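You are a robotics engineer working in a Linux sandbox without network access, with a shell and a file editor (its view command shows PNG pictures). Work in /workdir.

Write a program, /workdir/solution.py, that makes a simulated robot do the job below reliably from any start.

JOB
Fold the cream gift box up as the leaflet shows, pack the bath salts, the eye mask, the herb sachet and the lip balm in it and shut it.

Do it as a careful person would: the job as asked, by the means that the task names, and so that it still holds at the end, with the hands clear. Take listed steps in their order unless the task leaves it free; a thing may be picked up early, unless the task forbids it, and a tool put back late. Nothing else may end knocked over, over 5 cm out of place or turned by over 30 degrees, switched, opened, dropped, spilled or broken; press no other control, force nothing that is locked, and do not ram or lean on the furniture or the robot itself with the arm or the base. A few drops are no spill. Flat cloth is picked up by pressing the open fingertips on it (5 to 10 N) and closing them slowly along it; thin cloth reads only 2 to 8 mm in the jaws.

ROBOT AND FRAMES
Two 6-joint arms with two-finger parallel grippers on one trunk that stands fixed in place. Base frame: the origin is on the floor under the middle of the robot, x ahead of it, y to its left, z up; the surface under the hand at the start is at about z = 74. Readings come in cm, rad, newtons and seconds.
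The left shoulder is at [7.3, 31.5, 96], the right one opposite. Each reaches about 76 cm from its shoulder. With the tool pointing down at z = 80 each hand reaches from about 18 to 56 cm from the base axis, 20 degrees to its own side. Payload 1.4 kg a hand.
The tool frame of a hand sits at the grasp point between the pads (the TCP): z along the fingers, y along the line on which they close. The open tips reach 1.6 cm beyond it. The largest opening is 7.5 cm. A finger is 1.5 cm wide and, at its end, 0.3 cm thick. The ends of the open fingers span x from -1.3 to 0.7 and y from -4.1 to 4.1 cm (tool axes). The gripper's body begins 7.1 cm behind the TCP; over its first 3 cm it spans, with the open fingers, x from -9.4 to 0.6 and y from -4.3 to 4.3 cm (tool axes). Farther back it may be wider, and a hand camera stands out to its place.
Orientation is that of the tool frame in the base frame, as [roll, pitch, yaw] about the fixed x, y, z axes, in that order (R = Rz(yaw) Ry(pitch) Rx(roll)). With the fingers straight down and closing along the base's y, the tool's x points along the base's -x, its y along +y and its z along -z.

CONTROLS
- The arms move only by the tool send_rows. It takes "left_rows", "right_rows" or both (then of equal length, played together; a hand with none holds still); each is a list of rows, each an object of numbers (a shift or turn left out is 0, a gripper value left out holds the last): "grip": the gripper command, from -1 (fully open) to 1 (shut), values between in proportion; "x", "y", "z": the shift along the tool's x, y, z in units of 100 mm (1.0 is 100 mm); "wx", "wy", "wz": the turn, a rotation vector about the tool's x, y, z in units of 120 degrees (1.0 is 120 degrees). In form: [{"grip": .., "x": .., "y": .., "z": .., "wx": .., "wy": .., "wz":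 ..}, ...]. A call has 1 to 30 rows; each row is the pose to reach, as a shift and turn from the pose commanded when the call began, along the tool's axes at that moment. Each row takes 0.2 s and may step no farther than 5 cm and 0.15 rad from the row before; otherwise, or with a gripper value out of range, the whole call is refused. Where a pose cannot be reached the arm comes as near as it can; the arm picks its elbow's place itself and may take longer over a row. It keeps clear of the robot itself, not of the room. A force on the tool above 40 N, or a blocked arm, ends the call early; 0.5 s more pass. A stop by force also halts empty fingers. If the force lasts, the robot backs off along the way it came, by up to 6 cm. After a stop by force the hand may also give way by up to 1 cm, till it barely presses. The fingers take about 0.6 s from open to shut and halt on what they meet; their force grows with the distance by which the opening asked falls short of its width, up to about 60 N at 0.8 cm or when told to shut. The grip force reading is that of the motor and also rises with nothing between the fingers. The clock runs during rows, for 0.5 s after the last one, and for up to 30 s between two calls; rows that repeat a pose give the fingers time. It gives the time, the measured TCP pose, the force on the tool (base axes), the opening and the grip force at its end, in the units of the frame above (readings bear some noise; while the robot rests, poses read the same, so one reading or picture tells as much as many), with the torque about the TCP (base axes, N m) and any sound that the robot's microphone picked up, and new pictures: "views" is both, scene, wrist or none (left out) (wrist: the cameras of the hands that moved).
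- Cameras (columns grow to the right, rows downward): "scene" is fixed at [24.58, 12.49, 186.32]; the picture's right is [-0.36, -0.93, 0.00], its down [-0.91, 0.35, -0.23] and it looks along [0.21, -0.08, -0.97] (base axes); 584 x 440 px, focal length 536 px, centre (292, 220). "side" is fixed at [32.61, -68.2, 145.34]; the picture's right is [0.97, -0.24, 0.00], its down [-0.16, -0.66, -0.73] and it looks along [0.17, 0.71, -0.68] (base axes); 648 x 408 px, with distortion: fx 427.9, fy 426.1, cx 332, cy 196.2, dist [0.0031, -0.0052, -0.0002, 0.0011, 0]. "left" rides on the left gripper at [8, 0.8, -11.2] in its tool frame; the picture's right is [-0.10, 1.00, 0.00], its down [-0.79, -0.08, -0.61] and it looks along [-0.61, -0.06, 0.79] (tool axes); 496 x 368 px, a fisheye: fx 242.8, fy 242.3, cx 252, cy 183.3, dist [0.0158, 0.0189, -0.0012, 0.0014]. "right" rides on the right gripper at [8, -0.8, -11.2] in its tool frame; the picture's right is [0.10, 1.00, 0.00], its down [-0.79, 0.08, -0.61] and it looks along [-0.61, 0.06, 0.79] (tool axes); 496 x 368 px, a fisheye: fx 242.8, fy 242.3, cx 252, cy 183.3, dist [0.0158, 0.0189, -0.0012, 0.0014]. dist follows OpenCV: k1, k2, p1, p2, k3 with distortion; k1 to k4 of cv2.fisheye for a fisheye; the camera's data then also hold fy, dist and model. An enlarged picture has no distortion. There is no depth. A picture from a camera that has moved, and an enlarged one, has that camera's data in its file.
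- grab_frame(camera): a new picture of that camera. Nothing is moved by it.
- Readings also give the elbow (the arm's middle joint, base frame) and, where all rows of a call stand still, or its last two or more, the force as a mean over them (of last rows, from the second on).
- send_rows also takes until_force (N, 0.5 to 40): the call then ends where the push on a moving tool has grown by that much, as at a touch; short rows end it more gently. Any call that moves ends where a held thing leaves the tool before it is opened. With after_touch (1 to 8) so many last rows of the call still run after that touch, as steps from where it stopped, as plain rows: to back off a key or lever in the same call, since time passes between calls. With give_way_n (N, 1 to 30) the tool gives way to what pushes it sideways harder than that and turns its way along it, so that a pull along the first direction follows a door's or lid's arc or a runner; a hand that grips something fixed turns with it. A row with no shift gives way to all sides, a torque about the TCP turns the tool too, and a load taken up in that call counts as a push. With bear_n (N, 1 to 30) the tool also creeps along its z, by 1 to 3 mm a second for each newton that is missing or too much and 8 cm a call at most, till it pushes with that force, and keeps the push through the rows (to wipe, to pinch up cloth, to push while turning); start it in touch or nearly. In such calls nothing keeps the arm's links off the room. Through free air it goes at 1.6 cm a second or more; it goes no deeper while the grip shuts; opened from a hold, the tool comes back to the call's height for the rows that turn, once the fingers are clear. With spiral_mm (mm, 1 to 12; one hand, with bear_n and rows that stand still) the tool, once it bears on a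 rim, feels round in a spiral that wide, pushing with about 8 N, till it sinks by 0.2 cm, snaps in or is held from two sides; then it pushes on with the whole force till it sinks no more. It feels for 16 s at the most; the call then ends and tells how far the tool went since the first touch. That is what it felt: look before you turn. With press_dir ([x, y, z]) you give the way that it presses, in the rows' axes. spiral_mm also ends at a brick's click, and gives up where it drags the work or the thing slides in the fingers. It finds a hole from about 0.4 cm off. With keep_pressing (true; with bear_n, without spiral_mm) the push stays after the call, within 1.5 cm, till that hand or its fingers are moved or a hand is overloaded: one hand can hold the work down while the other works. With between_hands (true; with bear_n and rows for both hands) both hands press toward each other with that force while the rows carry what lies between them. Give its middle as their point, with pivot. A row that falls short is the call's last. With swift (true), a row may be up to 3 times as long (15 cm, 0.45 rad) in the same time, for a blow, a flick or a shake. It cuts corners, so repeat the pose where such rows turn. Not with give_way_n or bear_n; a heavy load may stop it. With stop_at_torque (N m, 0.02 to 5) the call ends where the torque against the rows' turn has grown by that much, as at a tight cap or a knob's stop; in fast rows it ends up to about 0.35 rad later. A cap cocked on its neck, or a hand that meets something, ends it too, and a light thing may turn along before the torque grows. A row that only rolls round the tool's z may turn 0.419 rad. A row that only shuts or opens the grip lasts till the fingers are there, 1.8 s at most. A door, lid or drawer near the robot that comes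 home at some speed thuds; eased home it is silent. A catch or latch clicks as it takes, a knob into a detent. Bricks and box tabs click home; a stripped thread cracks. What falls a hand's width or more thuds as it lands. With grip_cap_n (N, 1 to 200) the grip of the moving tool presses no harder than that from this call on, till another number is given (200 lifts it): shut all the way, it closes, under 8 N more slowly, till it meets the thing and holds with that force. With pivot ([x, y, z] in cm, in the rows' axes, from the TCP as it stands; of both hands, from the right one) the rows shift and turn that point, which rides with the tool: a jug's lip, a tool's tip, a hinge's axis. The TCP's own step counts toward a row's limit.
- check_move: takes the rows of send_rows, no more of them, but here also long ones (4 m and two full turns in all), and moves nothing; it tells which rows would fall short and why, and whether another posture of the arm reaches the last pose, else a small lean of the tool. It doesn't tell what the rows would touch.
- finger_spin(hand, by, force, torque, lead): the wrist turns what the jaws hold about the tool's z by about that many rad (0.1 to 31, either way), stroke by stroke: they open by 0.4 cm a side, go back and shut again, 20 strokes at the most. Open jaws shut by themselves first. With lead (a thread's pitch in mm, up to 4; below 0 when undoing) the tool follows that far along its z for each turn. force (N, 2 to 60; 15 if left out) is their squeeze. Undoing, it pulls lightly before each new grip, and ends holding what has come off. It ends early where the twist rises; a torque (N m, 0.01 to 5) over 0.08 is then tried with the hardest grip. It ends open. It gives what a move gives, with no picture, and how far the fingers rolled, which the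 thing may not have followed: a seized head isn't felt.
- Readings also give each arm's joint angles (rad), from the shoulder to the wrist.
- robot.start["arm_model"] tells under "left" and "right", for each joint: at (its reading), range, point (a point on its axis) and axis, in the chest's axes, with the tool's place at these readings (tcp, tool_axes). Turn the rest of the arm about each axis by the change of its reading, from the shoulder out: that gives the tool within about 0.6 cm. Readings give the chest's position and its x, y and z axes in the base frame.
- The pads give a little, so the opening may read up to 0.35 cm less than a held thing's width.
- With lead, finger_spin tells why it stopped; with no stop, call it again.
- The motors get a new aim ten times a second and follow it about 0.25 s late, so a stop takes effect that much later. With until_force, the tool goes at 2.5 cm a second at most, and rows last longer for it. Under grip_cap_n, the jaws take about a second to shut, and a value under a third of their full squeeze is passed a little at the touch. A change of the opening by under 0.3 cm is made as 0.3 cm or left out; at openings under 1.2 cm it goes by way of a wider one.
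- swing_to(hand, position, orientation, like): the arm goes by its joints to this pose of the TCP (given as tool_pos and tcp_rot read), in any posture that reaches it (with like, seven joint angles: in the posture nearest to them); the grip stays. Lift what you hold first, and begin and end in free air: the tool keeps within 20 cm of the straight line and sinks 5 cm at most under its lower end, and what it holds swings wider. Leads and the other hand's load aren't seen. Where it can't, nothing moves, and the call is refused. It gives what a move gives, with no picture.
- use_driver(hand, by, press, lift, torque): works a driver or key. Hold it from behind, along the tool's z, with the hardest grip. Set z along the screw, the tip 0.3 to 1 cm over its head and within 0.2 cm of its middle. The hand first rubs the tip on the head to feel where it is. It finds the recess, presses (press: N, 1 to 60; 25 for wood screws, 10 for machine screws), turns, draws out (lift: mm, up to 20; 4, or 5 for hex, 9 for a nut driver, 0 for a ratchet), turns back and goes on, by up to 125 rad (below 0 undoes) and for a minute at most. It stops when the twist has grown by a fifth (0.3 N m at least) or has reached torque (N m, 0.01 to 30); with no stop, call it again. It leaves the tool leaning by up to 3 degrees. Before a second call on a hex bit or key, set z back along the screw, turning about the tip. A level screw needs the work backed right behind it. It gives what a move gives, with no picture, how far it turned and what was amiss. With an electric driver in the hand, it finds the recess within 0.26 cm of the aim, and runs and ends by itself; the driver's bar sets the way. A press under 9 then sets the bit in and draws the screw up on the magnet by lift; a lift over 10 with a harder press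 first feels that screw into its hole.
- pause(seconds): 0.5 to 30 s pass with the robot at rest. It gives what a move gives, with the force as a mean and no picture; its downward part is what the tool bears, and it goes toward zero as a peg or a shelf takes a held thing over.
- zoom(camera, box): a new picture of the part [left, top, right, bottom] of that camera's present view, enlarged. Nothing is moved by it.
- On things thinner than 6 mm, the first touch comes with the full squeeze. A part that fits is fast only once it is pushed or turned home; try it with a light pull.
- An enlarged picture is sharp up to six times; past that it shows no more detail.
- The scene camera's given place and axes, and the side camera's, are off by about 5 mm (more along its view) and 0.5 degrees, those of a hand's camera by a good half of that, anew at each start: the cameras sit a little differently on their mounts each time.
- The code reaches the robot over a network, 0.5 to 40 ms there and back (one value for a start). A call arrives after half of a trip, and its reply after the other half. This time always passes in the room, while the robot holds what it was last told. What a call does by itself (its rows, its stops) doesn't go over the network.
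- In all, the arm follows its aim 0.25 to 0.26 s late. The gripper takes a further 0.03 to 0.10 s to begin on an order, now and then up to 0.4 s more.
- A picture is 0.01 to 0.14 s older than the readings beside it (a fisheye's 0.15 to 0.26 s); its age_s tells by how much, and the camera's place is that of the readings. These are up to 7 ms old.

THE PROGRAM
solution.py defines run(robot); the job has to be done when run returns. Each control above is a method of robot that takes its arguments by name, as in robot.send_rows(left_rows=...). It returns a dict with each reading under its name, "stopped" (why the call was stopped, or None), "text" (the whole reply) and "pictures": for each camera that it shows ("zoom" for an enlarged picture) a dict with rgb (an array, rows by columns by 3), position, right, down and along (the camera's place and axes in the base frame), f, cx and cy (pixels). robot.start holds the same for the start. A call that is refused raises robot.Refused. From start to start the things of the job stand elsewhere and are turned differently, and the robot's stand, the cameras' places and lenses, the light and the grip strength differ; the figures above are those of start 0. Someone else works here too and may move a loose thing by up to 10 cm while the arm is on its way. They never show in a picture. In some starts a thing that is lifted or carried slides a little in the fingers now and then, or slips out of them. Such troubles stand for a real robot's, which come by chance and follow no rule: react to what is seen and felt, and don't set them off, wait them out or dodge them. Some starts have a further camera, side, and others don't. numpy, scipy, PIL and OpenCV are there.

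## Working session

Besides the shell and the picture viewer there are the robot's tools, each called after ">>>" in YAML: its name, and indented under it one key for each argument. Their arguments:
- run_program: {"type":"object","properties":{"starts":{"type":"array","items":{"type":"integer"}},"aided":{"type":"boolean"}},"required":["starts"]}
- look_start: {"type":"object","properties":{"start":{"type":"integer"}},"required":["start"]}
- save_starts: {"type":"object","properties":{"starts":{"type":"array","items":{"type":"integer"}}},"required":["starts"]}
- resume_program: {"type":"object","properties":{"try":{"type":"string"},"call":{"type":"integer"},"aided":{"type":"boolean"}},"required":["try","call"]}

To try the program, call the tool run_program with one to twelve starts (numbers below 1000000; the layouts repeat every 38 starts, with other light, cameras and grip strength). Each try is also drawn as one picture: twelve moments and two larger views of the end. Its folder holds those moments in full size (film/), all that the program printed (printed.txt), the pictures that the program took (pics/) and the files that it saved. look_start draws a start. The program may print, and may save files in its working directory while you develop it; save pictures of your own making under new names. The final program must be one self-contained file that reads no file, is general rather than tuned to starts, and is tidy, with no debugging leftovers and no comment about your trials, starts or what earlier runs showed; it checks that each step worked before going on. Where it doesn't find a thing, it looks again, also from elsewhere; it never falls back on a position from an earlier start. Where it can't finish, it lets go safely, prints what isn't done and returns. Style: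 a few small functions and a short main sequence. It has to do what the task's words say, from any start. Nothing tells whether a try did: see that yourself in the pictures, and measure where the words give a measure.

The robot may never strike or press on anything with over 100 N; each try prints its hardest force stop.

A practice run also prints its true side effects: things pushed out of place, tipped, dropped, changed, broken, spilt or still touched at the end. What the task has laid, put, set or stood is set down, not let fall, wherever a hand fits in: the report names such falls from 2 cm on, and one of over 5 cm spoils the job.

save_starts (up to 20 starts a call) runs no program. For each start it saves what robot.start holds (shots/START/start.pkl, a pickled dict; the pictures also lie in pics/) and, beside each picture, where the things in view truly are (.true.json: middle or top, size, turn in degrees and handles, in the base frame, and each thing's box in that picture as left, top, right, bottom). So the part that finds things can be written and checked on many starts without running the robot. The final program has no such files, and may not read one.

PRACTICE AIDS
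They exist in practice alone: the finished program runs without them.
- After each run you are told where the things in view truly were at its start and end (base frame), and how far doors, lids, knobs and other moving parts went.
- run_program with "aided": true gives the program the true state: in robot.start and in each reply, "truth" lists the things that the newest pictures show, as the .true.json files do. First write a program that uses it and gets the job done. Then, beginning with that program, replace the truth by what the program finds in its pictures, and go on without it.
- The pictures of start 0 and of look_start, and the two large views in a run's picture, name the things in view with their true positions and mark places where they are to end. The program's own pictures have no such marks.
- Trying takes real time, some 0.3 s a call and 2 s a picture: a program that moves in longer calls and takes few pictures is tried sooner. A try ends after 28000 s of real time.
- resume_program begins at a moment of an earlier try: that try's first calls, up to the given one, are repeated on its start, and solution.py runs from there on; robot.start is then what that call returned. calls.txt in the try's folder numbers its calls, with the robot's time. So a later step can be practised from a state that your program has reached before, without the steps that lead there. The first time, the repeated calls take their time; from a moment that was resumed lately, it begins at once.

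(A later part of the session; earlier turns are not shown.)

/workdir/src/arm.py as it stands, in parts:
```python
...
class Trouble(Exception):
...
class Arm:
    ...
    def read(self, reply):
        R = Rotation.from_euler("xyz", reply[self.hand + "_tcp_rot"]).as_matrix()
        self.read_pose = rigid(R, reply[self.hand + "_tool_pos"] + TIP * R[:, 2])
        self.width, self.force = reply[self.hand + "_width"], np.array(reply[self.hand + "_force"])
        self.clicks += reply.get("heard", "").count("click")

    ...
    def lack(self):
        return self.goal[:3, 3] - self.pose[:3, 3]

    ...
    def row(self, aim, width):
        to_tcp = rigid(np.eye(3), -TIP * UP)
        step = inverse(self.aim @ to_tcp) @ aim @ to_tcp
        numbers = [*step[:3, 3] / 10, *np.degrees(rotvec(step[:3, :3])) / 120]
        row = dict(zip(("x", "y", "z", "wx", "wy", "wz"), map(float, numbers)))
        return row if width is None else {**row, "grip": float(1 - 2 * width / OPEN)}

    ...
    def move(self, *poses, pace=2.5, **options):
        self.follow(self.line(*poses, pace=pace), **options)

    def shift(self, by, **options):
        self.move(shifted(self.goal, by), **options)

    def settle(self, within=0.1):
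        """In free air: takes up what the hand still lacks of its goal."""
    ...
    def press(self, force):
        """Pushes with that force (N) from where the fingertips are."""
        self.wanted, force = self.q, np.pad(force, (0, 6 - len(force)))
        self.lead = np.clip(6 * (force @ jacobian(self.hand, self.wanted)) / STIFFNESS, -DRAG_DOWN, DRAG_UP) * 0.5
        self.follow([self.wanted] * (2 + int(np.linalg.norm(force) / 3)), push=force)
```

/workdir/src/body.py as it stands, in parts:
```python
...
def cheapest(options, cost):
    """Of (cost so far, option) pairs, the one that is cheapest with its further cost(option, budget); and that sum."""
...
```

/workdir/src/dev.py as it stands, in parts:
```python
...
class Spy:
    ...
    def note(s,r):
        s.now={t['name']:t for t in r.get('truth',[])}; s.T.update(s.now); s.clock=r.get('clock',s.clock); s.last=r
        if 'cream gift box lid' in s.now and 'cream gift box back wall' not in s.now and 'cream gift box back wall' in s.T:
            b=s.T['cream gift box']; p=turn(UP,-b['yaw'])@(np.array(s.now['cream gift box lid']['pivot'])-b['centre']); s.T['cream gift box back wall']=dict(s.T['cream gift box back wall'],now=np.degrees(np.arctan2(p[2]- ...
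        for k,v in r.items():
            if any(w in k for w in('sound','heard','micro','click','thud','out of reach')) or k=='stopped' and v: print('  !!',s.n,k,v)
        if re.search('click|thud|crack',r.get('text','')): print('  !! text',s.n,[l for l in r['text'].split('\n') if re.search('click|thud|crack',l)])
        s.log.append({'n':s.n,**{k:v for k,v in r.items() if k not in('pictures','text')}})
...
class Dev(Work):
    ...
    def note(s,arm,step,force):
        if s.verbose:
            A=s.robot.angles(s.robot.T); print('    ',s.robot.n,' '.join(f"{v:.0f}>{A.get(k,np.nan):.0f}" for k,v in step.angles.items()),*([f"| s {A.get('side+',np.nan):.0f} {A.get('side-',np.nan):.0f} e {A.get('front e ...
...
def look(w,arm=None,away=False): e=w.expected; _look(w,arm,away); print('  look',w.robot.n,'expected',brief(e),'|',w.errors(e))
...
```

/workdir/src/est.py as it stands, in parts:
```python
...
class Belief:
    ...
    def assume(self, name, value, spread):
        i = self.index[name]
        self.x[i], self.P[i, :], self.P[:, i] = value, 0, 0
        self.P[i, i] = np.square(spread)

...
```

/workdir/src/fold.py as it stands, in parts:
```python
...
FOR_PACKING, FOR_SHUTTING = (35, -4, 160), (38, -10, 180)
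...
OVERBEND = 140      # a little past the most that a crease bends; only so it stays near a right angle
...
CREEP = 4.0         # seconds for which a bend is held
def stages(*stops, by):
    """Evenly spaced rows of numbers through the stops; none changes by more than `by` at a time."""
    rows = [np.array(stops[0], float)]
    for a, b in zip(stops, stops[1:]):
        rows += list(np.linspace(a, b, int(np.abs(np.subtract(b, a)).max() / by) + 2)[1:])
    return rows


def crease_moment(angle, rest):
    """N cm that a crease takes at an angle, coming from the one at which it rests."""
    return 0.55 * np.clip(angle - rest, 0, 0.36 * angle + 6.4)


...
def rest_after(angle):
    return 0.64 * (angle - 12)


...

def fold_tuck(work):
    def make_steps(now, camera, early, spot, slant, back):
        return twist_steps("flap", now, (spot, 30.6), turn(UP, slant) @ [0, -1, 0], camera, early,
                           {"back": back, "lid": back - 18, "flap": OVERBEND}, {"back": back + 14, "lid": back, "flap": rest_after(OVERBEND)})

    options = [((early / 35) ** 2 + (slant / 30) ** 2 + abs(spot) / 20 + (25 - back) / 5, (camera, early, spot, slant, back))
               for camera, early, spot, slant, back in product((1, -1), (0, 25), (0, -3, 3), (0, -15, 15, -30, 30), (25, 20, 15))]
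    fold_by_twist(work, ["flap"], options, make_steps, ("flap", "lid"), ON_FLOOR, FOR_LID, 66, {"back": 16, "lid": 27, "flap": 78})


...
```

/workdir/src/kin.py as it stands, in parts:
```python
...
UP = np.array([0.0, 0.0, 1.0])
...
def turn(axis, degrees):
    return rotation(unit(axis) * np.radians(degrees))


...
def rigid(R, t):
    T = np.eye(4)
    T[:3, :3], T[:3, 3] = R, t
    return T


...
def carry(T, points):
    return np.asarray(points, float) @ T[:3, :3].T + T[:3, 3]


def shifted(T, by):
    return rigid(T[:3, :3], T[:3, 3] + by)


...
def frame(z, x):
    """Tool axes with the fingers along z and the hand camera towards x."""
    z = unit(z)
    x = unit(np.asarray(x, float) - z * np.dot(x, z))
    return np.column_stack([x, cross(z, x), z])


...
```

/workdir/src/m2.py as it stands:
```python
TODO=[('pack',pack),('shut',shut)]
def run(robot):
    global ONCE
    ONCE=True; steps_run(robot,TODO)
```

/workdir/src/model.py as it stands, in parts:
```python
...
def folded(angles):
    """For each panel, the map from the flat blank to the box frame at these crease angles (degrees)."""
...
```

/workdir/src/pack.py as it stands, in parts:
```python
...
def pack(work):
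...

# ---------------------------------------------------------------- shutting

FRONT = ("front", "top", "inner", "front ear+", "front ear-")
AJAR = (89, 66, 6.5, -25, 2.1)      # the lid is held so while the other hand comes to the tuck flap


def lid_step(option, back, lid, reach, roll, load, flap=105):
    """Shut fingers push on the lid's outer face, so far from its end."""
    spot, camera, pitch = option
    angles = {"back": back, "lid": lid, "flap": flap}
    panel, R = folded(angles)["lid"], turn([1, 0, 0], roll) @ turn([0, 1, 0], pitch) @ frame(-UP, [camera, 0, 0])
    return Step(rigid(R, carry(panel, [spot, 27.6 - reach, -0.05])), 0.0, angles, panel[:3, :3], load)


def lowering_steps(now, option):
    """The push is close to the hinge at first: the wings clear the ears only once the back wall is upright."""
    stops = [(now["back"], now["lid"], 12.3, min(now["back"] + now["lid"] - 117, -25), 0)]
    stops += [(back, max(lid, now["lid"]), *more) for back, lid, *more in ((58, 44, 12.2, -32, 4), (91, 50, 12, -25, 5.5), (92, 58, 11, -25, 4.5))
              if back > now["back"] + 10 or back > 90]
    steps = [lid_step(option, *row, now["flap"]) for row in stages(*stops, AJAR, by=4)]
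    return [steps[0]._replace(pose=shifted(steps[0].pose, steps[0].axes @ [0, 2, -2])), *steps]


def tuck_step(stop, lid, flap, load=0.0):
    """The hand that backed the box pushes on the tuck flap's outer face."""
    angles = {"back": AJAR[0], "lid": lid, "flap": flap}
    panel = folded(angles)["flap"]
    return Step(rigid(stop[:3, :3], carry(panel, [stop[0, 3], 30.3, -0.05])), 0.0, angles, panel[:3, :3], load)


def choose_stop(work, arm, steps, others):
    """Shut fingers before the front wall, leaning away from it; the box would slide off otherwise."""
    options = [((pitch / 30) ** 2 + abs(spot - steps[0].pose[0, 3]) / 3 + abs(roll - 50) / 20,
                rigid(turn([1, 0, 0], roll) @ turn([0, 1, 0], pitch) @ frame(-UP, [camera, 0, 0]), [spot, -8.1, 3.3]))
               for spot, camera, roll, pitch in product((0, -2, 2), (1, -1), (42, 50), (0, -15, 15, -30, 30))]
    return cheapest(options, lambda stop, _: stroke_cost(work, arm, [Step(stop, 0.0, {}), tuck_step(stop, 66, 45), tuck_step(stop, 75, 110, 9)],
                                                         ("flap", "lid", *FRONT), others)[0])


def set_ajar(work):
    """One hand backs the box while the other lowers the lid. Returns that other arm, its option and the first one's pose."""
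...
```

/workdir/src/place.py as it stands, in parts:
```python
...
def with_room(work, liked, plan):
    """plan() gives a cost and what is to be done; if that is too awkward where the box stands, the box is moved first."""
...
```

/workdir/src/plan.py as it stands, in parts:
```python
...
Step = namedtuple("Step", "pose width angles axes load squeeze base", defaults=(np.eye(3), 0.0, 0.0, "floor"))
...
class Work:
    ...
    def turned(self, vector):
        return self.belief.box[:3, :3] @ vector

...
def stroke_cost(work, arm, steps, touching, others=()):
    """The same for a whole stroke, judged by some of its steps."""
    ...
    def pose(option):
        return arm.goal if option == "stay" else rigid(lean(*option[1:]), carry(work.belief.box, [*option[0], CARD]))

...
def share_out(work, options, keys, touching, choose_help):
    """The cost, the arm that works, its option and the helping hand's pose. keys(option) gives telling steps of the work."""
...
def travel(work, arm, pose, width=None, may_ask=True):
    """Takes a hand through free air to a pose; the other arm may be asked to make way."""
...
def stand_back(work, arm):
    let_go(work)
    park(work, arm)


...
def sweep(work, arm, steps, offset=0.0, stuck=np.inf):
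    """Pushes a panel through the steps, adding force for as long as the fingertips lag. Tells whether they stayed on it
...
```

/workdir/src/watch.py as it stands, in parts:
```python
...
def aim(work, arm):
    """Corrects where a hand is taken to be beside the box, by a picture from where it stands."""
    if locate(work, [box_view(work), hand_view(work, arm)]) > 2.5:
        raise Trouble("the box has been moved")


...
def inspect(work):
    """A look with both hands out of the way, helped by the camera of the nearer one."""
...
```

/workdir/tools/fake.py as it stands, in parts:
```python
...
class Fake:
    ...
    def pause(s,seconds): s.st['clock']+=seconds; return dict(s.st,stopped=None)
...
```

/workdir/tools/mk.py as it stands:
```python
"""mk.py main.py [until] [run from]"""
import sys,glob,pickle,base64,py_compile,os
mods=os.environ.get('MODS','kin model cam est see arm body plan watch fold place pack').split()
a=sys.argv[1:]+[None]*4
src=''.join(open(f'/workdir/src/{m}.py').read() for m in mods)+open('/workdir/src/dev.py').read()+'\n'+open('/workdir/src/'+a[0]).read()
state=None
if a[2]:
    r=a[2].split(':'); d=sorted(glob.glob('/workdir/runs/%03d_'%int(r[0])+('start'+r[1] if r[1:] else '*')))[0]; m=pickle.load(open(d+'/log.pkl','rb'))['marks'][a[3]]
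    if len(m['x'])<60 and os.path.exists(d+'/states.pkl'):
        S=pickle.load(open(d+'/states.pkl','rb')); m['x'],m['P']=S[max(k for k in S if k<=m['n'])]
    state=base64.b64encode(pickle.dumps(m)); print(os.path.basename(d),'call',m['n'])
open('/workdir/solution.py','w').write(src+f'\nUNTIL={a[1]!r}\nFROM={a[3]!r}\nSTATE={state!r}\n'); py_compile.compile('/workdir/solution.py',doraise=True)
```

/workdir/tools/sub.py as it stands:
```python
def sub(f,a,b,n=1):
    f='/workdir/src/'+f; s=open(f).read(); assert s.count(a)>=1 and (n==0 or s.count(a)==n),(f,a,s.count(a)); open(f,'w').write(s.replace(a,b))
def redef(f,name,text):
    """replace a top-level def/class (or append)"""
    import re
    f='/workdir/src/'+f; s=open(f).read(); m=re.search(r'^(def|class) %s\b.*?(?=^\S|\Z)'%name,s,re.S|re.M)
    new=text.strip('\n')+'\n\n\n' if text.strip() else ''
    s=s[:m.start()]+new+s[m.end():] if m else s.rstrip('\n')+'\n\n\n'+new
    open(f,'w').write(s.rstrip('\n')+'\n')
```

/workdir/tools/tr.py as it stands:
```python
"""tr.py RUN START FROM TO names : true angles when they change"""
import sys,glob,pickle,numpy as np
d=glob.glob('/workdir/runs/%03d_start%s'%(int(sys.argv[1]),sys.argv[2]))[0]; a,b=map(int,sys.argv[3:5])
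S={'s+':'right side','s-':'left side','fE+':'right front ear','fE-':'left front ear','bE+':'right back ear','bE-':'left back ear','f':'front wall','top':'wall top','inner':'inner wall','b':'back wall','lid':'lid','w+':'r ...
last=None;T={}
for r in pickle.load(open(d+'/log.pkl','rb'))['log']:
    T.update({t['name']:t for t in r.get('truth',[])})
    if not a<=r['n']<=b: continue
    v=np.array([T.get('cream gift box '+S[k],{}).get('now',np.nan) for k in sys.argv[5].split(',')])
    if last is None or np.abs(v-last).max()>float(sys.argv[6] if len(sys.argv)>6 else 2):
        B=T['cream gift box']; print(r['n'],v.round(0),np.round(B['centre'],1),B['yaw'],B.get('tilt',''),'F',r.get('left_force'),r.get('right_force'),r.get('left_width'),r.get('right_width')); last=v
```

```bash
cd /workdir && sed -n '/^CREAM/,$p' src/est.py; sed -n '/^def read_creases/,/^def /p' src/see.py
```

```text
CREAM = (0.335, 0.015)


class View:
    """A picture together with the way its camera's true pose follows from the belief."""

    def __init__(self, belief, pic, arm, blockers, tint, edge):
        self.belief, self.pic, self.arm, self.blockers = belief, pic, arm, blockers
        self.name, self.support = arm.hand if arm else "scene", np.zeros(len(CREASES))
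        self.q = arm.q if arm else None
        self.mount = inverse(arm.read_pose) @ camera_pose(pic) if arm else camera_pose(pic)
        self.unknowns = [self.name + " camera", "sway"] + ([self.name] if arm else [])
        rgb = cv2.GaussianBlur(pic["rgb"].astype(np.float32), (0, 0), 0.7)
        self.light = rgb.mean(2)
        self.chroma = (np.log(rgb + 6) @ [[1, -0.5], [0, 1], [-1, -0.5]] - tint).astype(np.float32)
        self.slope = np.dstack(np.gradient(np.log(self.light + 20))[::-1])
        self.table = self.coloured((0, 0), (0.07, 0.05))
        self.cream = self.coloured(CREAM, (0.1, 0.07))
        (ahead, _, up), (x, _, z) = np.moveaxis(rays(pic) @ self.camera()[:3, :3].T, 2, 0), self.camera()[:3, 3]
        self.over_table = ((up < 0) & (ahead * (z - TABLE) > (x - edge) * up)).astype(np.float32)
        self.card = (self.cream - self.table) * self.over_table

    def coloured(self, chroma, tolerance):
        """For each pixel, from 0 to 1, whether it has this warmth and greenness, counted from the table's."""
        off = np.linalg.norm((self.chroma - chroma) / tolerance, axis=2)
        return (np.clip(4 - 3.5 * off, 0, 1) * (self.light > 40)).astype(np.float32)

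    def on_hand(self):
        return self.mount @ nudge(self.belief[self.name + " camera"])

    def camera(self):
        if not self.arm:
            return self.on_hand() @ nudge(self.belief["sway"] * [1, 1, 6, 0, 0, 0.7])
        return self.arm.true_pose(self.q) @ nudge(self.belief["sway"]) @ self.on_hand()

    def pixels(self, points):
        return pixels(self.pic, carry(inverse(self.camera()), points))

    def at(self, image, points):
        """An image's values where these points fall; 0 outside the picture."""
        return sample(image, self.pixels(points), cv2.BORDER_CONSTANT)

    def scale(self, points):
        """Pixels to the cm."""
        return self.pic["f"] / np.linalg.norm(points - self.camera()[:3, 3], axis=-1)

    def shows(self, points):
        """Which points lie in the picture, with no arm in front of them."""
        camera, size = self.camera(), np.array(self.light.shape[::-1])
        local, balls = carry(inverse(camera), points), carry(inverse(camera), self.blockers[:, :3])
        far, uv = np.linalg.norm(local, axis=1)[:, None], pixels(self.pic, local)
        along = np.clip(local / far @ balls.T, 0, far)
        past = np.sqrt(np.maximum((balls ** 2).sum(1) - 2 * along * (local / far @ balls.T) + along ** 2, 0))
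        hidden = (past < 1.15 * self.blockers[:, 3] + 0.2) & (np.linalg.norm(balls, axis=1) > self.blockers[:, 3] + 3)
        return ~hidden.any(1) & np.all((uv > 6) & (uv < size - 6), 1) & (local[:, 2] > 0.4 * far[:, 0])


def outline_samples():
    """Points along the panels' edges in the flat blank: panel number, place and outward direction."""
    found = []
    for k, (_, _, _, outline) in enumerate(PANELS.values()):
        corners = np.array(outline, float)
        sign = np.sign(cv2.contourArea(corners.astype(np.float32), True))
        for a, b in zip(corners, np.roll(corners, -1, 0)):
            along = unit(b - a)
            for s in np.arange(0.3, np.linalg.norm(b - a) - 0.2, 0.5):
                found.append([k, *(a + s * along), CARD / 2, sign * along[1], -sign * along[0], 0])
    found = np.array(found)
    return found[:, 0].astype(int), found[:, 1:4], found[:, 4:]


EDGE_PANEL, EDGE_POINT, EDGE_OUT = outline_samples()
EDGE_WORTH = 0.25       # neighbouring points err alike, so each counts for less


def panel_poses(belief):
    return belief.box @ np.array(list(folded(belief.angles).values()))


def place_points(poses, points):
    return np.einsum("nij,nj->ni", poses[:, :3, :3], points) + poses[:, :3, 3]


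def first_hits(poses, eye, points):
    """For rays from the eye through the points, where each first meets a panel (1 is at the point)."""
    local = (np.vstack([eye, points]) - poses[:, None, :3, 3]) @ poses[:, :3, :3]
    start, ray = local[:, :1], local[:, 1:] - local[:, :1]
    t = (np.reshape([0.02, CARD - 0.02], (2, 1, 1)) - start[..., 2]) / (ray[..., 2] + 1e-9)
    cell = np.clip((start[..., :2] + t[..., None] * ray[..., :2] + 35) * 10, 0, 699).astype(int)
    hit = PANEL_MASKS[np.arange(len(poses))[:, None], cell[..., 1], cell[..., 0]] & (t > 0)
    return np.where(hit, t, np.inf).min((0, 1))


PANEL_MASKS = np.array([cv2.fillPoly(np.zeros((700, 700), np.uint8), [((np.array(o) + 35) * 160 - 8).astype(np.int32)], 1, shift=4)
                        for _, _, _, o in PANELS.values()])


def outlines(view):
    """The edge points that show against the table: panel, place in the blank, and outward direction in the picture."""
    poses, eye = panel_poses(view.belief), view.camera()[:3, 3]
    T = poses[EDGE_PANEL]
    middle = place_points(T, EDGE_POINT)
    local_eye = np.einsum("nji,nj->ni", T[:, :3, :3], eye - middle)
    far_face = -np.sign(local_eye[:, 2]) * np.sign((local_eye * EDGE_OUT).sum(1))
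    points = EDGE_POINT + far_face[:, None] * UP * CARD / 2
    along = np.cross(UP, EDGE_OUT)
    across = np.cross(along, local_eye)
    across *= (np.sign((across * EDGE_OUT).sum(1)) / np.linalg.norm(across, axis=1))[:, None]
    uv = view.pixels(place_points(T, points))
    tangent = view.pixels(place_points(T, points + 0.05 * along)) - uv
    normal = tangent[:, ::-1] * [1, -1] / (np.linalg.norm(tangent, axis=1)[:, None] + 1e-9)
    normal *= np.sign((normal * (view.pixels(place_points(T, points + 0.05 * across)) - uv)).sum(1))[:, None]
    clear = np.all([np.isinf(first_hits(poses, eye, place_points(T, points + gap * across))) for gap in (0.2, 0.7)], 0)
    keep = clear & view.shows(middle) & (sample(view.over_table, uv + 4 * normal) > 0.5)
    return EDGE_PANEL[keep], points[keep], normal[keep]


def nearest_edges(view, uv, normal, reach):
    """How far out along each normal the card ends in the picture, whether it does, and whether it is too dark to tell."""
    s = np.arange(-reach.max() - 3, reach.max() + 3.01, 0.5)
    line = uv[:, None] + normal[:, None] * s[None, :, None]
    warmth = np.mean([sample(view.chroma, line + aside * normal[:, None, ::-1] * [1, -1])[..., 0] for aside in (-2, 0, 2)], 0)
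    warmth, light = np.clip(warmth, 0.02, 0.3), sample(view.light, line)
    drop = (warmth[:, :-4] - warmth[:, 4:]) * (np.minimum(light[:, :-4], light[:, 4:]) > 42)
    k = (drop * (np.abs(s[2:-2]) <= reach[:, None]))[:, 1:-1].argmax(1) + 1
    a, b, c = (drop[np.arange(len(k)), k + d] for d in (-1, 0, 1))
    return s[2:-2][k] + 0.25 * np.clip((a - c) / (a - 2 * b + c - 1e-9), -1, 1), b > 0.08, sample(view.light, uv) < 60


def fit_box(view):
    """Brings the belief in line with the box's outline in a picture. Returns the share of it that was found, and notes
    how well each panel is borne out."""
    belief = view.belief
    belief.assume("sway", 0, SPREAD["sway"])
    before = belief.x.copy()
    for most in (45, 25, 14, 8, 4, 3):
        panel, points, normal = outlines(view)
        if len(panel) < 10:
            return 0.0
        uv, J = belief.slopes(lambda: view.pixels(place_points(panel_poses(belief)[panel], points)),
                              view.unknowns + ["box", "creases"])
        J = np.einsum("ni,nij->nj", normal, J)
        reach = np.clip(2.5 * np.sqrt(((J @ belief.P) * J).sum(1)), 3, most)
        miss, found, dark = nearest_edges(view, uv, normal, reach)
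        P = belief.fuse(before, J[found], miss[found], np.ones(found.sum()), reach[found] / 4, EDGE_WORTH)
    belief.P, found = P, found & (np.abs(miss) < 2)
    view.support = np.bincount(panel, np.where(found, 3, dark - 1), len(PANELS))[1:]
    return found.sum() / ((found | ~dark).sum() + 2)


def fit_fingertips(view):
    """Learns where the hand camera sits from the dark fingertips against the card."""
    half = view.arm.width / 2 + 0.17
    tips = np.array([[0.6, y, 0.03] for y in ((-half, half) if half > 2 else (0.0,))])

    def predict():
        return pixels(view.pic, carry(inverse(view.on_hand()), tips)).ravel()

    seen = []
    for u, v in predict().reshape(-1, 2):
        grid = np.stack(np.meshgrid(u + np.arange(-18, 18, 0.25), v + np.arange(-18, 30, 0.25)), -1)
        patch = sample(view.light, grid)
        dark = patch < np.mean(np.percentile(patch, [5, 70]))
        count, labels = cv2.connectedComponents(dark.astype(np.uint8))
        rows, columns = np.nonzero(labels == np.argmax(np.bincount(labels[-1], dark[-1], count)))
        if np.percentile(patch, 70) < 2 * np.percentile(patch, 5) or not 8 < rows.min() < 150:
            return False
        top = rows < rows.min() + 8
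        seen += [grid[rows[top], columns[top], 0].mean(), grid[rows.min(), 0, 1]]
    view.belief.learn(predict, [view.name + " camera"], np.array(seen), 0.5)
    return True
def read_creases(belief, views, likely):
    """Turns these creases, in thought, from their likely angles to where the pictures agree best with them."""
    names = [name for name in CREASES if name in likely]
    expected = np.array([likely[name] for name in names], float)
    moved = np.array([bool(set(names) & set(lineage(name))) for name in PANELS])[EDGE_PANEL]

    def score(angles):
        poses = belief.box @ np.array(list(folded({**belief.angles, **dict(zip(names, angles))}).values()))
        return sum(agreement(view, poses, moved) for view in views) - TRUST * np.log1p(((angles - expected) / 6) ** 2).sum()

    alone = np.eye(len(names))
    against_next = [one - other for (name, one), (child, other) in product(zip(names, alone), repeat=2) if PANELS[child][0] == name]
    best = expected
    for way in [*alone, *against_next] * min(len(names), 2):
        best = max([best] + [angles for by in range(-120, 121, 3) if np.all(np.abs((angles := best + by * way) - 48) < 64)], key=score)
    for name, angle in zip(names, climb(score, best, 5.0, 4 * min(len(names), 3))[1]):
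        belief.assume(name, angle, 2.0)


# ---------------------------------------------------------------- finding things

LEAFLET = np.array([21.0, 9.65, 26.5])      # it stands like a tent: half its width, half its depth, its height
PAPER = (0.2, 0.0)
CORNERS = np.array(list(product((-0.5, 0.5), repeat=3)))


def plane(xs, ys, z):
```

```bash
cd /workdir && cp -r src old/src_c14a && cat > /tmp/e.py <<'EOF'
exec(open('/workdir/tools/sub.py').read())
s=open('/workdir/src/pack.py').read()
s=s[:s.index('# ---------------------------------------------------------------- shutting')]+'''# ---------------------------------------------------------------- shutting

FRONT = ("front", "top", "inner", "front ear+", "front ear-")
AJAR = 57           # the lid is held so while the other hand comes to the tuck flap
TUCKED = 110        # bent so far, the flap passes behind the front wall


def lid_step(option, back, lid, flap, roll, load):
    """Shut fingers push on the lid's outer face, close to the hinge: the wings clear the ears only once the back wall is upright."""
    spot, camera, pitch = option
    angles = {"back": back, "lid": lid, "flap": flap}
    panel, R = folded(angles)["lid"], turn([1, 0, 0], roll) @ turn([0, 1, 0], pitch) @ frame(-UP, [camera, 0, 0])
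    return Step(rigid(R, carry(panel, [spot, 15.6, -0.05])), 0.0, angles, panel[:3, :3], load)


def lowering_steps(now, option):
    stops = [(now["back"], now["lid"], min(now["back"] + now["lid"] - 117, -25), 0)]
    stops += [(back, max(lid, now["lid"]), *more) for back, lid, *more in ((58, 44, -32, 4), (91, 50, -25, 5.5), (92, AJAR, -25, 4.5))
              if back > now["back"] + 10 or back > 90]
    steps = [lid_step(option, back, lid, now["flap"], *more) for back, lid, *more in stages(*stops, by=4)]
    return [steps[0]._replace(pose=shifted(steps[0].pose, steps[0].axes @ [0, 2, -2])), *steps]


def tuck_step(stop, lid, flap, load=0.0):
    """The hand that backed the box pushes on the tuck flap's outer face."""
    angles = {"back": 89, "lid": lid, "flap": flap}
    panel = folded(angles)["flap"]
    return Step(rigid(stop[:3, :3], carry(panel, [stop[0, 3], 30.15, -0.05])), 0.0, angles, panel[:3, :3], load)


def choose_stop(work, arm, steps, others):
    """Shut fingers before the front wall, leaning away from it; the box would slide off otherwise."""
    options = [((pitch / 30) ** 2 + abs(spot - steps[0].pose[0, 3]) / 3 + abs(roll - 50) / 20,
                rigid(turn([1, 0, 0], roll) @ turn([0, 1, 0], pitch) @ frame(-UP, [camera, 0, 0]), [spot, -8.1, 3.3]))
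               for spot, camera, roll, pitch in product((0, -2, 2), (1, -1), (42, 50), (0, -15, 15, -30, 30))]
    return cheapest(options, lambda stop, _: stroke_cost(work, arm, [Step(stop, 0.0, {}), tuck_step(stop, AJAR, 40), tuck_step(stop, AJAR, TUCKED, 9),
                                                                     tuck_step(stop, 80, TUCKED, 9)], ("flap", "lid", *FRONT), others)[0])


def set_ajar(work):
    """One hand backs the box while the other lowers the lid. Returns that other arm and the first one's pose."""
    def keys(option):
        steps = lowering_steps(work.belief.angles, option)
        return [lid_step(option, 90, 70, TUCKED, -25, 13), *steps[::-4], *steps[:2]]

    options = [((pitch / 25) ** 2 + abs(spot) / 5, (spot, camera, pitch)) for spot, camera, pitch in product((0, -2, 2), (1, -1), (0, 12, -12, 24, -24))]
    arm, option, stop = with_room(work, FOR_SHUTTING, lambda: share_out(work, options, keys, ("back", "lid"), choose_stop))
    stand_back(work, arm)
    travel(work, arm.partner, work.belief.box @ shifted(stop, [0, -1.8, 0]), 0)
    aim(work, arm.partner)
    arm.partner.move(work.belief.box @ stop, pace=0.4)
    travel(work, arm, work.belief.box @ lowering_steps(work.belief.angles, option)[0].pose, 0)
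    aim(work, arm)
    if not sweep(work, arm, lowering_steps(work.belief.angles, option), stuck=2.0):
        raise Trouble("the lid catches on the walls")
    return arm, stop


def tuck_in(work, holder, stop):
    """One hand bends the tuck flap in and leads it down behind the front wall; the one on the lid pushes against it."""
    arm, rest = holder.partner, work.belief.angles["flap"]
    arm.move(*[work.belief.box @ shifted(stop, [0, -3, up]) for up in (0.5, 8)], pace=1.2)
    work.belief.assume("back", 89.5, 0.2)
    work.expected = {"lid": AJAR + 3}
    look(work, arm)
    lid, deep = work.belief.angles["lid"], TUCKED + 8 * work.caution
    if not 40 < lid < 74:
        raise Trouble("the lid isn't ajar")
    arm.move(work.belief.box @ tuck_step(stop, lid, rest - 30).pose, pace=1.0)
    arm.settle(0.15)
    stops = [(lid, rest - 10), (lid, rest + 17), (lid, min(rest + 33, deep)), (lid, deep), (80, deep)]
    for part, more in ((stops[:2], 0.7), (stops[1:3], 1.0), (stops[2:], 0)):
        sweep(work, arm, [tuck_step(stop, *row, crease_moment(row[1], rest) / 2.9) for row in stages(*part, by=4)])
        if more:
            holder.press(more * work.turned([0, -9.5, -9.5]))
    arm.move(*[work.belief.box @ shifted(stop, [0, out, up]) for out, up in ((1.1, 2.1), (-0.6, 2.4))], pace=0.3)


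def press_lid(work, arm, stop):
    """Lightly at first: a tuck flap that has stayed outside holds the lid up."""
    arm.move(*[work.belief.box @ shifted(stop, [0, out, up]) for out, up in ((-2, 3), (-2, 7), (3.6, 7))], pace=1.2)
    arm.settle(0.2)
    arm.move(work.belief.box @ shifted(stop, [0, 3.6, 1.8]), pace=0.4, push=-5 * UP, hold=2)
    work.note(arm, tuck_step(stop, 90, 90), arm.force)
    if arm.lack[2] < -0.5 - work.caution:
        raise Trouble("the tuck flap catches on the front wall")
    arm.press(-11 * UP)
    work.robot.pause(seconds=3 * CREEP)
    work.note(arm, tuck_step(stop, 90, 90), arm.force)
    for each in (arm.partner, arm):
        each.press(0 * UP)
        each.shift(5 * UP, pace=0.7)
        work.note(each, tuck_step(stop, 90, 90), arm.force)


def shut(work):
    try:
        holder, stop = set_ajar(work)
        tuck_in(work, holder, stop)
        press_lid(work, holder.partner, stop)
        work.expected = {"back": 88, "lid": 92}
        work.belief.assume("flap", 85, 0.2)
        inspect(work)
        if work.belief.angles["back"] + work.belief.angles["lid"] < 172:
            raise Trouble("the lid doesn't stay shut")
    finally:
        work.expected = {"back": 45, "lid": 45, "flap": 65}
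'''
open('/workdir/src/pack.py','w').write(s)
sub('fold.py','''{"back": back, "lid": back - 18, "flap": OVERBEND}, {"back": back + 14, "lid": back, "flap": rest_after(OVERBEND)})''','''{"back": back, "lid": back - 18, "flap": 115}, {"back": back + 14, "lid": back, "flap": rest_after(115)})''')
sub('fold.py','''FOR_LID, 66, {"back": 16, "lid": 27, "flap": 78})''','''FOR_LID, 48, {"back": 18, "lid": 27})''')
sub('fold.py','''def fold_tuck(work):
''','''def fold_tuck(work):
    """The flap is left with some spring; that is what holds the lid shut."""
''')
EOF
python3 /tmp/e.py && python3 tools/mk.py m2.py shut 84:49 pack
```

```text
084_start49 call 653
```

>>> resume_program:
  try: "084_start49"
  call: 653
  aided: true

```text
start 49: the program ran to its end; ended at 1254 s after 76 calls; force stops 0; side effects: none; picture: runs/091_start49/film.png
truly, at the start (base frame, cm): cream gift box middle [33.0, -10.9, 74.1], turned 165.0 degrees; bath salts middle [34.1, 39.1, 76.2], turned -174.0 degrees; cream gift box inside top [33.0, -11.1, 74.3], turned 165.0 degrees; eye mask middle [34.0, 31.5, 76.1], turned -179.0 degrees; herb sachet middle [34.8, 16.3, 76.1], turned 180.0 degrees; lip balm middle [34.8, 23.9, 76.2], turned -173.0 degrees; cream gift box right front ear middle [25.1, 2.1, 74.1], turned to -0.0 degrees (shut 90.0, open 0.0); cream gift box front wall middle [35.8, -0.9, 74.1], turned to -0.0 degrees (shut 90.0, open 0.0); cream gift box wall top middle [36.5, 1.8, 74.1], turned to -0.0 degrees (shut 90.0, open 0.0); cream gift box inner wall middle [37.2, 4.4, 74.1], turned to 0.0 degrees (shut 90.0, open 0.0); cream gift box right side middle [22.3, -8.0, 74.1], turned to -0.0 degrees (shut 90.0, open 0.0); gift board middle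 [34.6, 27.7, 74.6], turned -177.0 degrees; cream gift box left front ear middle [46.5, -3.7, 74.1], turned to -0.0 degrees (shut 90.0, open 0.0); cream gift box right back ear middle [19.6, -18.0, 74.1], turned to 0.0 degrees (shut 90.0, open 0.0); cream gift box left side middle [43.8, -13.9, 74.1], turned to 0.0 degrees (shut 90.0, open 0.0); cream gift box back wall middle [30.3, -21.0, 74.1], turned to -0.0 degrees (shut 90.0, open 0.0)
truly, at the end (base frame, cm): cream gift box middle [36.9, -9.5, 74.1], turned 179.0 degrees; bath salts middle [33.0, -12.8, 75.3], turned 179.0 degrees; cream gift box inside top [36.9, -9.7, 74.3], turned 179.0 degrees; eye mask middle [33.0, -6.7, 75.2], turned 179.0 degrees; lip balm middle [40.8, -6.9, 75.3], turned 179.0 degrees; gift board middle [34.6, 27.7, 74.6], turned -177.0 degrees; cream gift box right back ear middle [30.9, -17.0, 76.6], turned to 89.5 degrees (shut 90.0, open 0.0); cream gift box back wall middle [36.8, -17.5, 76.6], turned to 88.5 degrees (shut 90.0, open 0.0); cream gift box right lid wing middle [28.7, -9.8, 76.8], turned to 88.1 degrees (shut 90.0, open 0.0); cream gift box right side middle [28.3, -9.4, 76.6], turned to 89.6 degrees (shut 90.0, open 0.0); cream gift box lid middle [36.9, -10.1, 78.7], turned to 94.1 degrees (shut 90.0, open 0.0); cream gift box left lid wing middle [45.2, -10.1, 76.8], turned to 88.5 degrees (shut 90.0, open 0.0); cream gift box left side middle [45.6, -9.7, 76.6], turned to 89.6 degrees (shut 90.0, open 0.0)
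truly, parts that move: cream gift box right front ear turns from 90 (shut) to 0 (open) degrees: -0 at the start, -0 to 89.6 on the way, 89.6 at the end; cream gift box front wall turns from 90 (shut) to 0 (open) degrees: -0 at the start, -0 to 89.5 on the way, 89.5 at the end; cream gift box wall top turns from 90 (shut) to 0 (open) degrees: -0 at the start, -0 to 80.7 on the way, 80.7 at the end; cream gift box inner wall turns from 90 (shut) to 0 (open) degrees: 0 at the start, 0 to 98.3 on the way, 98.3 at the end; cream gift box right side turns from 90 (shut) to 0 (open) degrees: -0 at the start, -0 to 89.6 on the way, 89.6 at the end; cream gift box left front ear turns from 90 (shut) to 0 (open) degrees: -0 at the start, -0 to -0 on the way, -0 at the end; cream gift box right back ear turns from 90 (shut) to 0 (open) degrees: 0 at the start, 0 to 90.1 on the way, 89.5 at the end; cream gift box left side turns from 90 (shut) to 0 (open) degrees: 0 at the start, 0 to 89.6 on the way, 89.6 at the end
== shut 729 t=1254
```

```bash
cd /workdir && cut -c1-150 runs/091_start49/notes.txt | tail -n +24; python3 tools/tr.py 091 49 683 999 b,flap,lid 3 | cut -c1-60| head -40
```

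```text
     681 87>88 49>55 78>78 [0.51 5.92 6.9 ] lack [-0.51  0.33  0.21] F [ 0.  -1.1  5.7]
     682 91>90 50>61 78>78 [0.5  5.43 6.55] lack [-0.5   0.35  0.41] F [-0.  -1.1  5.8]
     683 92>90 54>64 78>78 [0.52 5.36 6.4 ] lack [-0.52  0.26  0.41] F [ 0.  -0.8  5.3]
     684 92>90 57>65 78>78 [0.54 5.33 6.36] lack [-0.54  0.12  0.3 ] F [ 0.  -0.5  4.8]
  locate 687 [0.93, 0.97] moved 0.3 left [ 0.03  0.05 -0.02] off 0.1 -0.2 0.1 fE+=85(90) fE-=85(90) bE+=86(90) bE-=81(90)
  locate 687 [0.92, 0.97] moved 0.0 left [ 0.    0.   -0.01] off 0.1 -0.2 0.0 fE+=85(90) fE-=85(90) bE+=86(90) bE-=81(90)
  look 687 expected lid=60 | off 0.1 -0.2 0.0 fE+=85(90) fE-=85(90) bE+=86(90) lid=67(65) bE-=81(90)
     689 89>90 67>65 68>78 [-0.03 -7.41  9.34] lack [ 0.03 -0.12 -0.02] F [0. 0. 0.]
     690 89>90 67>65 71>78 [-0.11 -7.37  9.11] lack [ 0.11 -0.05  0.09] F [-0.   0.2 -0. ]
     691 89>90 67>65 75>78 [-0.05 -7.27  9.13] lack [ 0.05 -0.03 -0.05] F [ 0.   0.1 -0. ]
     692 89>90 67>65 79>78 [-0.03 -7.18  8.89] lack [0.03 0.01 0.07] F [-0.   0.2  0.3]
     693 89>90 67>66 83>82 [-0.03 -6.9   8.76] lack [ 0.03 -0.13  0.1 ] F [-0. -0.  1.]
     694 89>90 67>66 87>85 [-0.04 -6.8   8.68] lack [ 0.04 -0.09  0.08] F [-0.  -0.1  1.8]
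     695 89>90 67>66 91>91 [-0.02 -6.59  8.57] lack [ 0.02 -0.15  0.11] F [ 0.  -0.1  2.5]
     696 89>90 67>66 95>98 [ 0.03 -6.31  8.62] lack [-0.03 -0.27 -0.01] F [-0.  -0.2  3.2]
     698 89>90 67>71 95>99 [ 0.09 -6.37  8.4 ] lack [-0.09 -0.21  0.21] F [-0.  -0.   3.2]
     699 89>90 67>71 98>100 [ 0.04 -6.36  8.41] lack [-0.04 -0.06  0.13] F [ 0.  -0.3  4. ]
     700 89>90 67>71 102>103 [ 0.09 -6.29  8.46] lack [-0.09  0.03  0.03] F [-0.  -0.5  4.7]
     701 89>90 67>71 106>109 [ 0.07 -6.17  8.5 ] lack [-0.07  0.08 -0.04] F [ 0.  -0.5  5.5]
     702 89>90 67>71 110>118 [ 0.04 -6.03  8.52] lack [-0.04  0.11 -0.09] F [ 0.  -0.2  6.5]
     704 89>90 67>71 110>119 [ 0.04 -6.03  8.48] lack [-0.04  0.11 -0.05] F [ 0.  -0.   6.2]
     705 89>90 67>71 110>119 [ 0.04 -6.04  8.49] lack [-0.04  0.12 -0.06] F [0.  0.1 6.4]
     706 89>90 71>74 110>121 [ 0.11 -6.2   7.79] lack [-0.11  0.11 -0.13] F [-0.   0.3  6.7]
     707 89>90 74>77 110>121 [ 0.1  -6.3   6.96] lack [-0.1   0.1  -0.08] F [-0.   0.6  6.8]
     708 89>89 77>81 110>120 [ 0.12 -6.25  6.34] lack [-0.12 -0.04 -0.24] F [-0.   0.7  6.8]
     709 89>87 80>84 110>114 [ 0.22 -6.21  5.59] lack [-0.22 -0.12 -0.27] F [-0.   1.1  6.6]
     712 89>89 90>94 90>86 [ 0.42 -4.78  4.55] lack [-0.42  0.28  0.55] F [-3.   1.4  7. ]
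     714 89>88 90>94 90>86 [ 0.42 -4.73  4.64] lack [-0.01 -0.05 -0.09] F [ 0.6  0.5 11.2]
     716 89>88 90>94 90>86 [ 0.39  5.15 11.48] lack [-0.01  0.25 -0.33] F [ 0.6  0.5 11.2]
     718 89>88 90>94 90>86 [ 0.33 -4.74  9.84] lack [ 0.1   0.02 -0.2 ] F [-0.8  1.  -2.5]
  locate 724 [0.98] moved 0.2 off 0.1 -0.3 -0.2 fE+=85(90) fE-=85(90) lid=80(94) bE-=82(90)
  locate 724 [0.99] moved 0.0 off 0.0 -0.4 -0.1 fE+=85(90) fE-=85(90) bE+=84(90) bE-=82(90)
  locate 727 [0.99, 0.88] moved 0.1 right [0.07 0.21 0.19] off 0.0 -0.3 -0.2 fE+=85(90) fE-=85(90) bE+=84(90) lid=84(94) bE-=83(90)
  locate 727 [0.99, 0.98] moved 0.0 right [0.05 0.05 0.06] off 0.1 -0.3 -0.2 fE+=85(90) fE-=85(90) bE+=84(90) bE-=83(90)
  locate 729 [0.99, 0.88] moved 0.1 right [-0.04 -0.03  0.  ] off -0.0 -0.3 -0.2 fE-=86(90) bE+=84(90) lid=84(94) bE-=83(90)
  locate 729 [0.99, 0.99] moved 0.0 right [0.05 0.02 0.02] off 0.0 -0.3 -0.2 bE+=83(90) bE-=83(90)
  look 729 expected b=88 lid=92 | off 0.0 -0.3 -0.2 bE+=83(90) b=88(88) lid=93(94) bE-=83(90)
== shut 729 t=1254
  == real 166 cpu 12 [ 36.91  -9.77 178.83] off 0.0 -0.3 -0.2 bE+=83(90) bE-=83(90) | fE+=90 f=90 top=81 inner=98 s+=90 fE-=90 bE+=90 s-=90 b=88 flap=
683 [90. 78. 64.] [37.1 -9.7 74.1] 179.0 0 F [-4.5, 2.4, 3.4
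693 [90. 82. 66.] [37.1 -9.7 74.1] 179.0 0 F [-7.8, 4.3, 1.8
694 [90. 85. 66.] [37.1 -9.7 74.1] 179.0 0 F [-3.5, 2.9, 1.8
695 [90. 91. 66.] [37.1 -9.7 74.1] 179.0 0 F [-2.7, 3.2, 2.1
696 [90. 98. 66.] [37.1 -9.7 74.1] 179.0 0 F [-0.2, 2.7, 0.7
697 [ 90. 100.  71.] [37.1 -9.7 74.1] 179.0 0 F [-2.7, 4.4, 
700 [ 90. 103.  71.] [37.1 -9.7 74.1] 179.0 0 F [-5.7, 8.4, 
701 [ 90. 109.  71.] [37.1 -9.7 74.1] 179.0 0 F [-2.0, 8.4, 
702 [ 90. 118.  71.] [37.1 -9.7 74.1] 179.0 0 F [-1.3, 7.7, 
707 [ 90. 121.  77.] [37.1 -9.7 74.1] 179.0 0 F [1.0, 5.7, 3
708 [ 89. 120.  81.] [37.1 -9.7 74.1] 179.0 0 F [1.4, 3.9, 0
709 [ 87. 114.  84.] [37.1 -9.7 74.1] 179.0 0 F [-5.1, 4.8, 
710 [88. 93. 83.] [37.  -9.5 74.1] 179.0 0 F [6.3, -3.0, -3.
712 [89. 86. 94.] [36.9 -9.5 74.1] 179.0 0 F [-3.0, 1.4, 7.0
```

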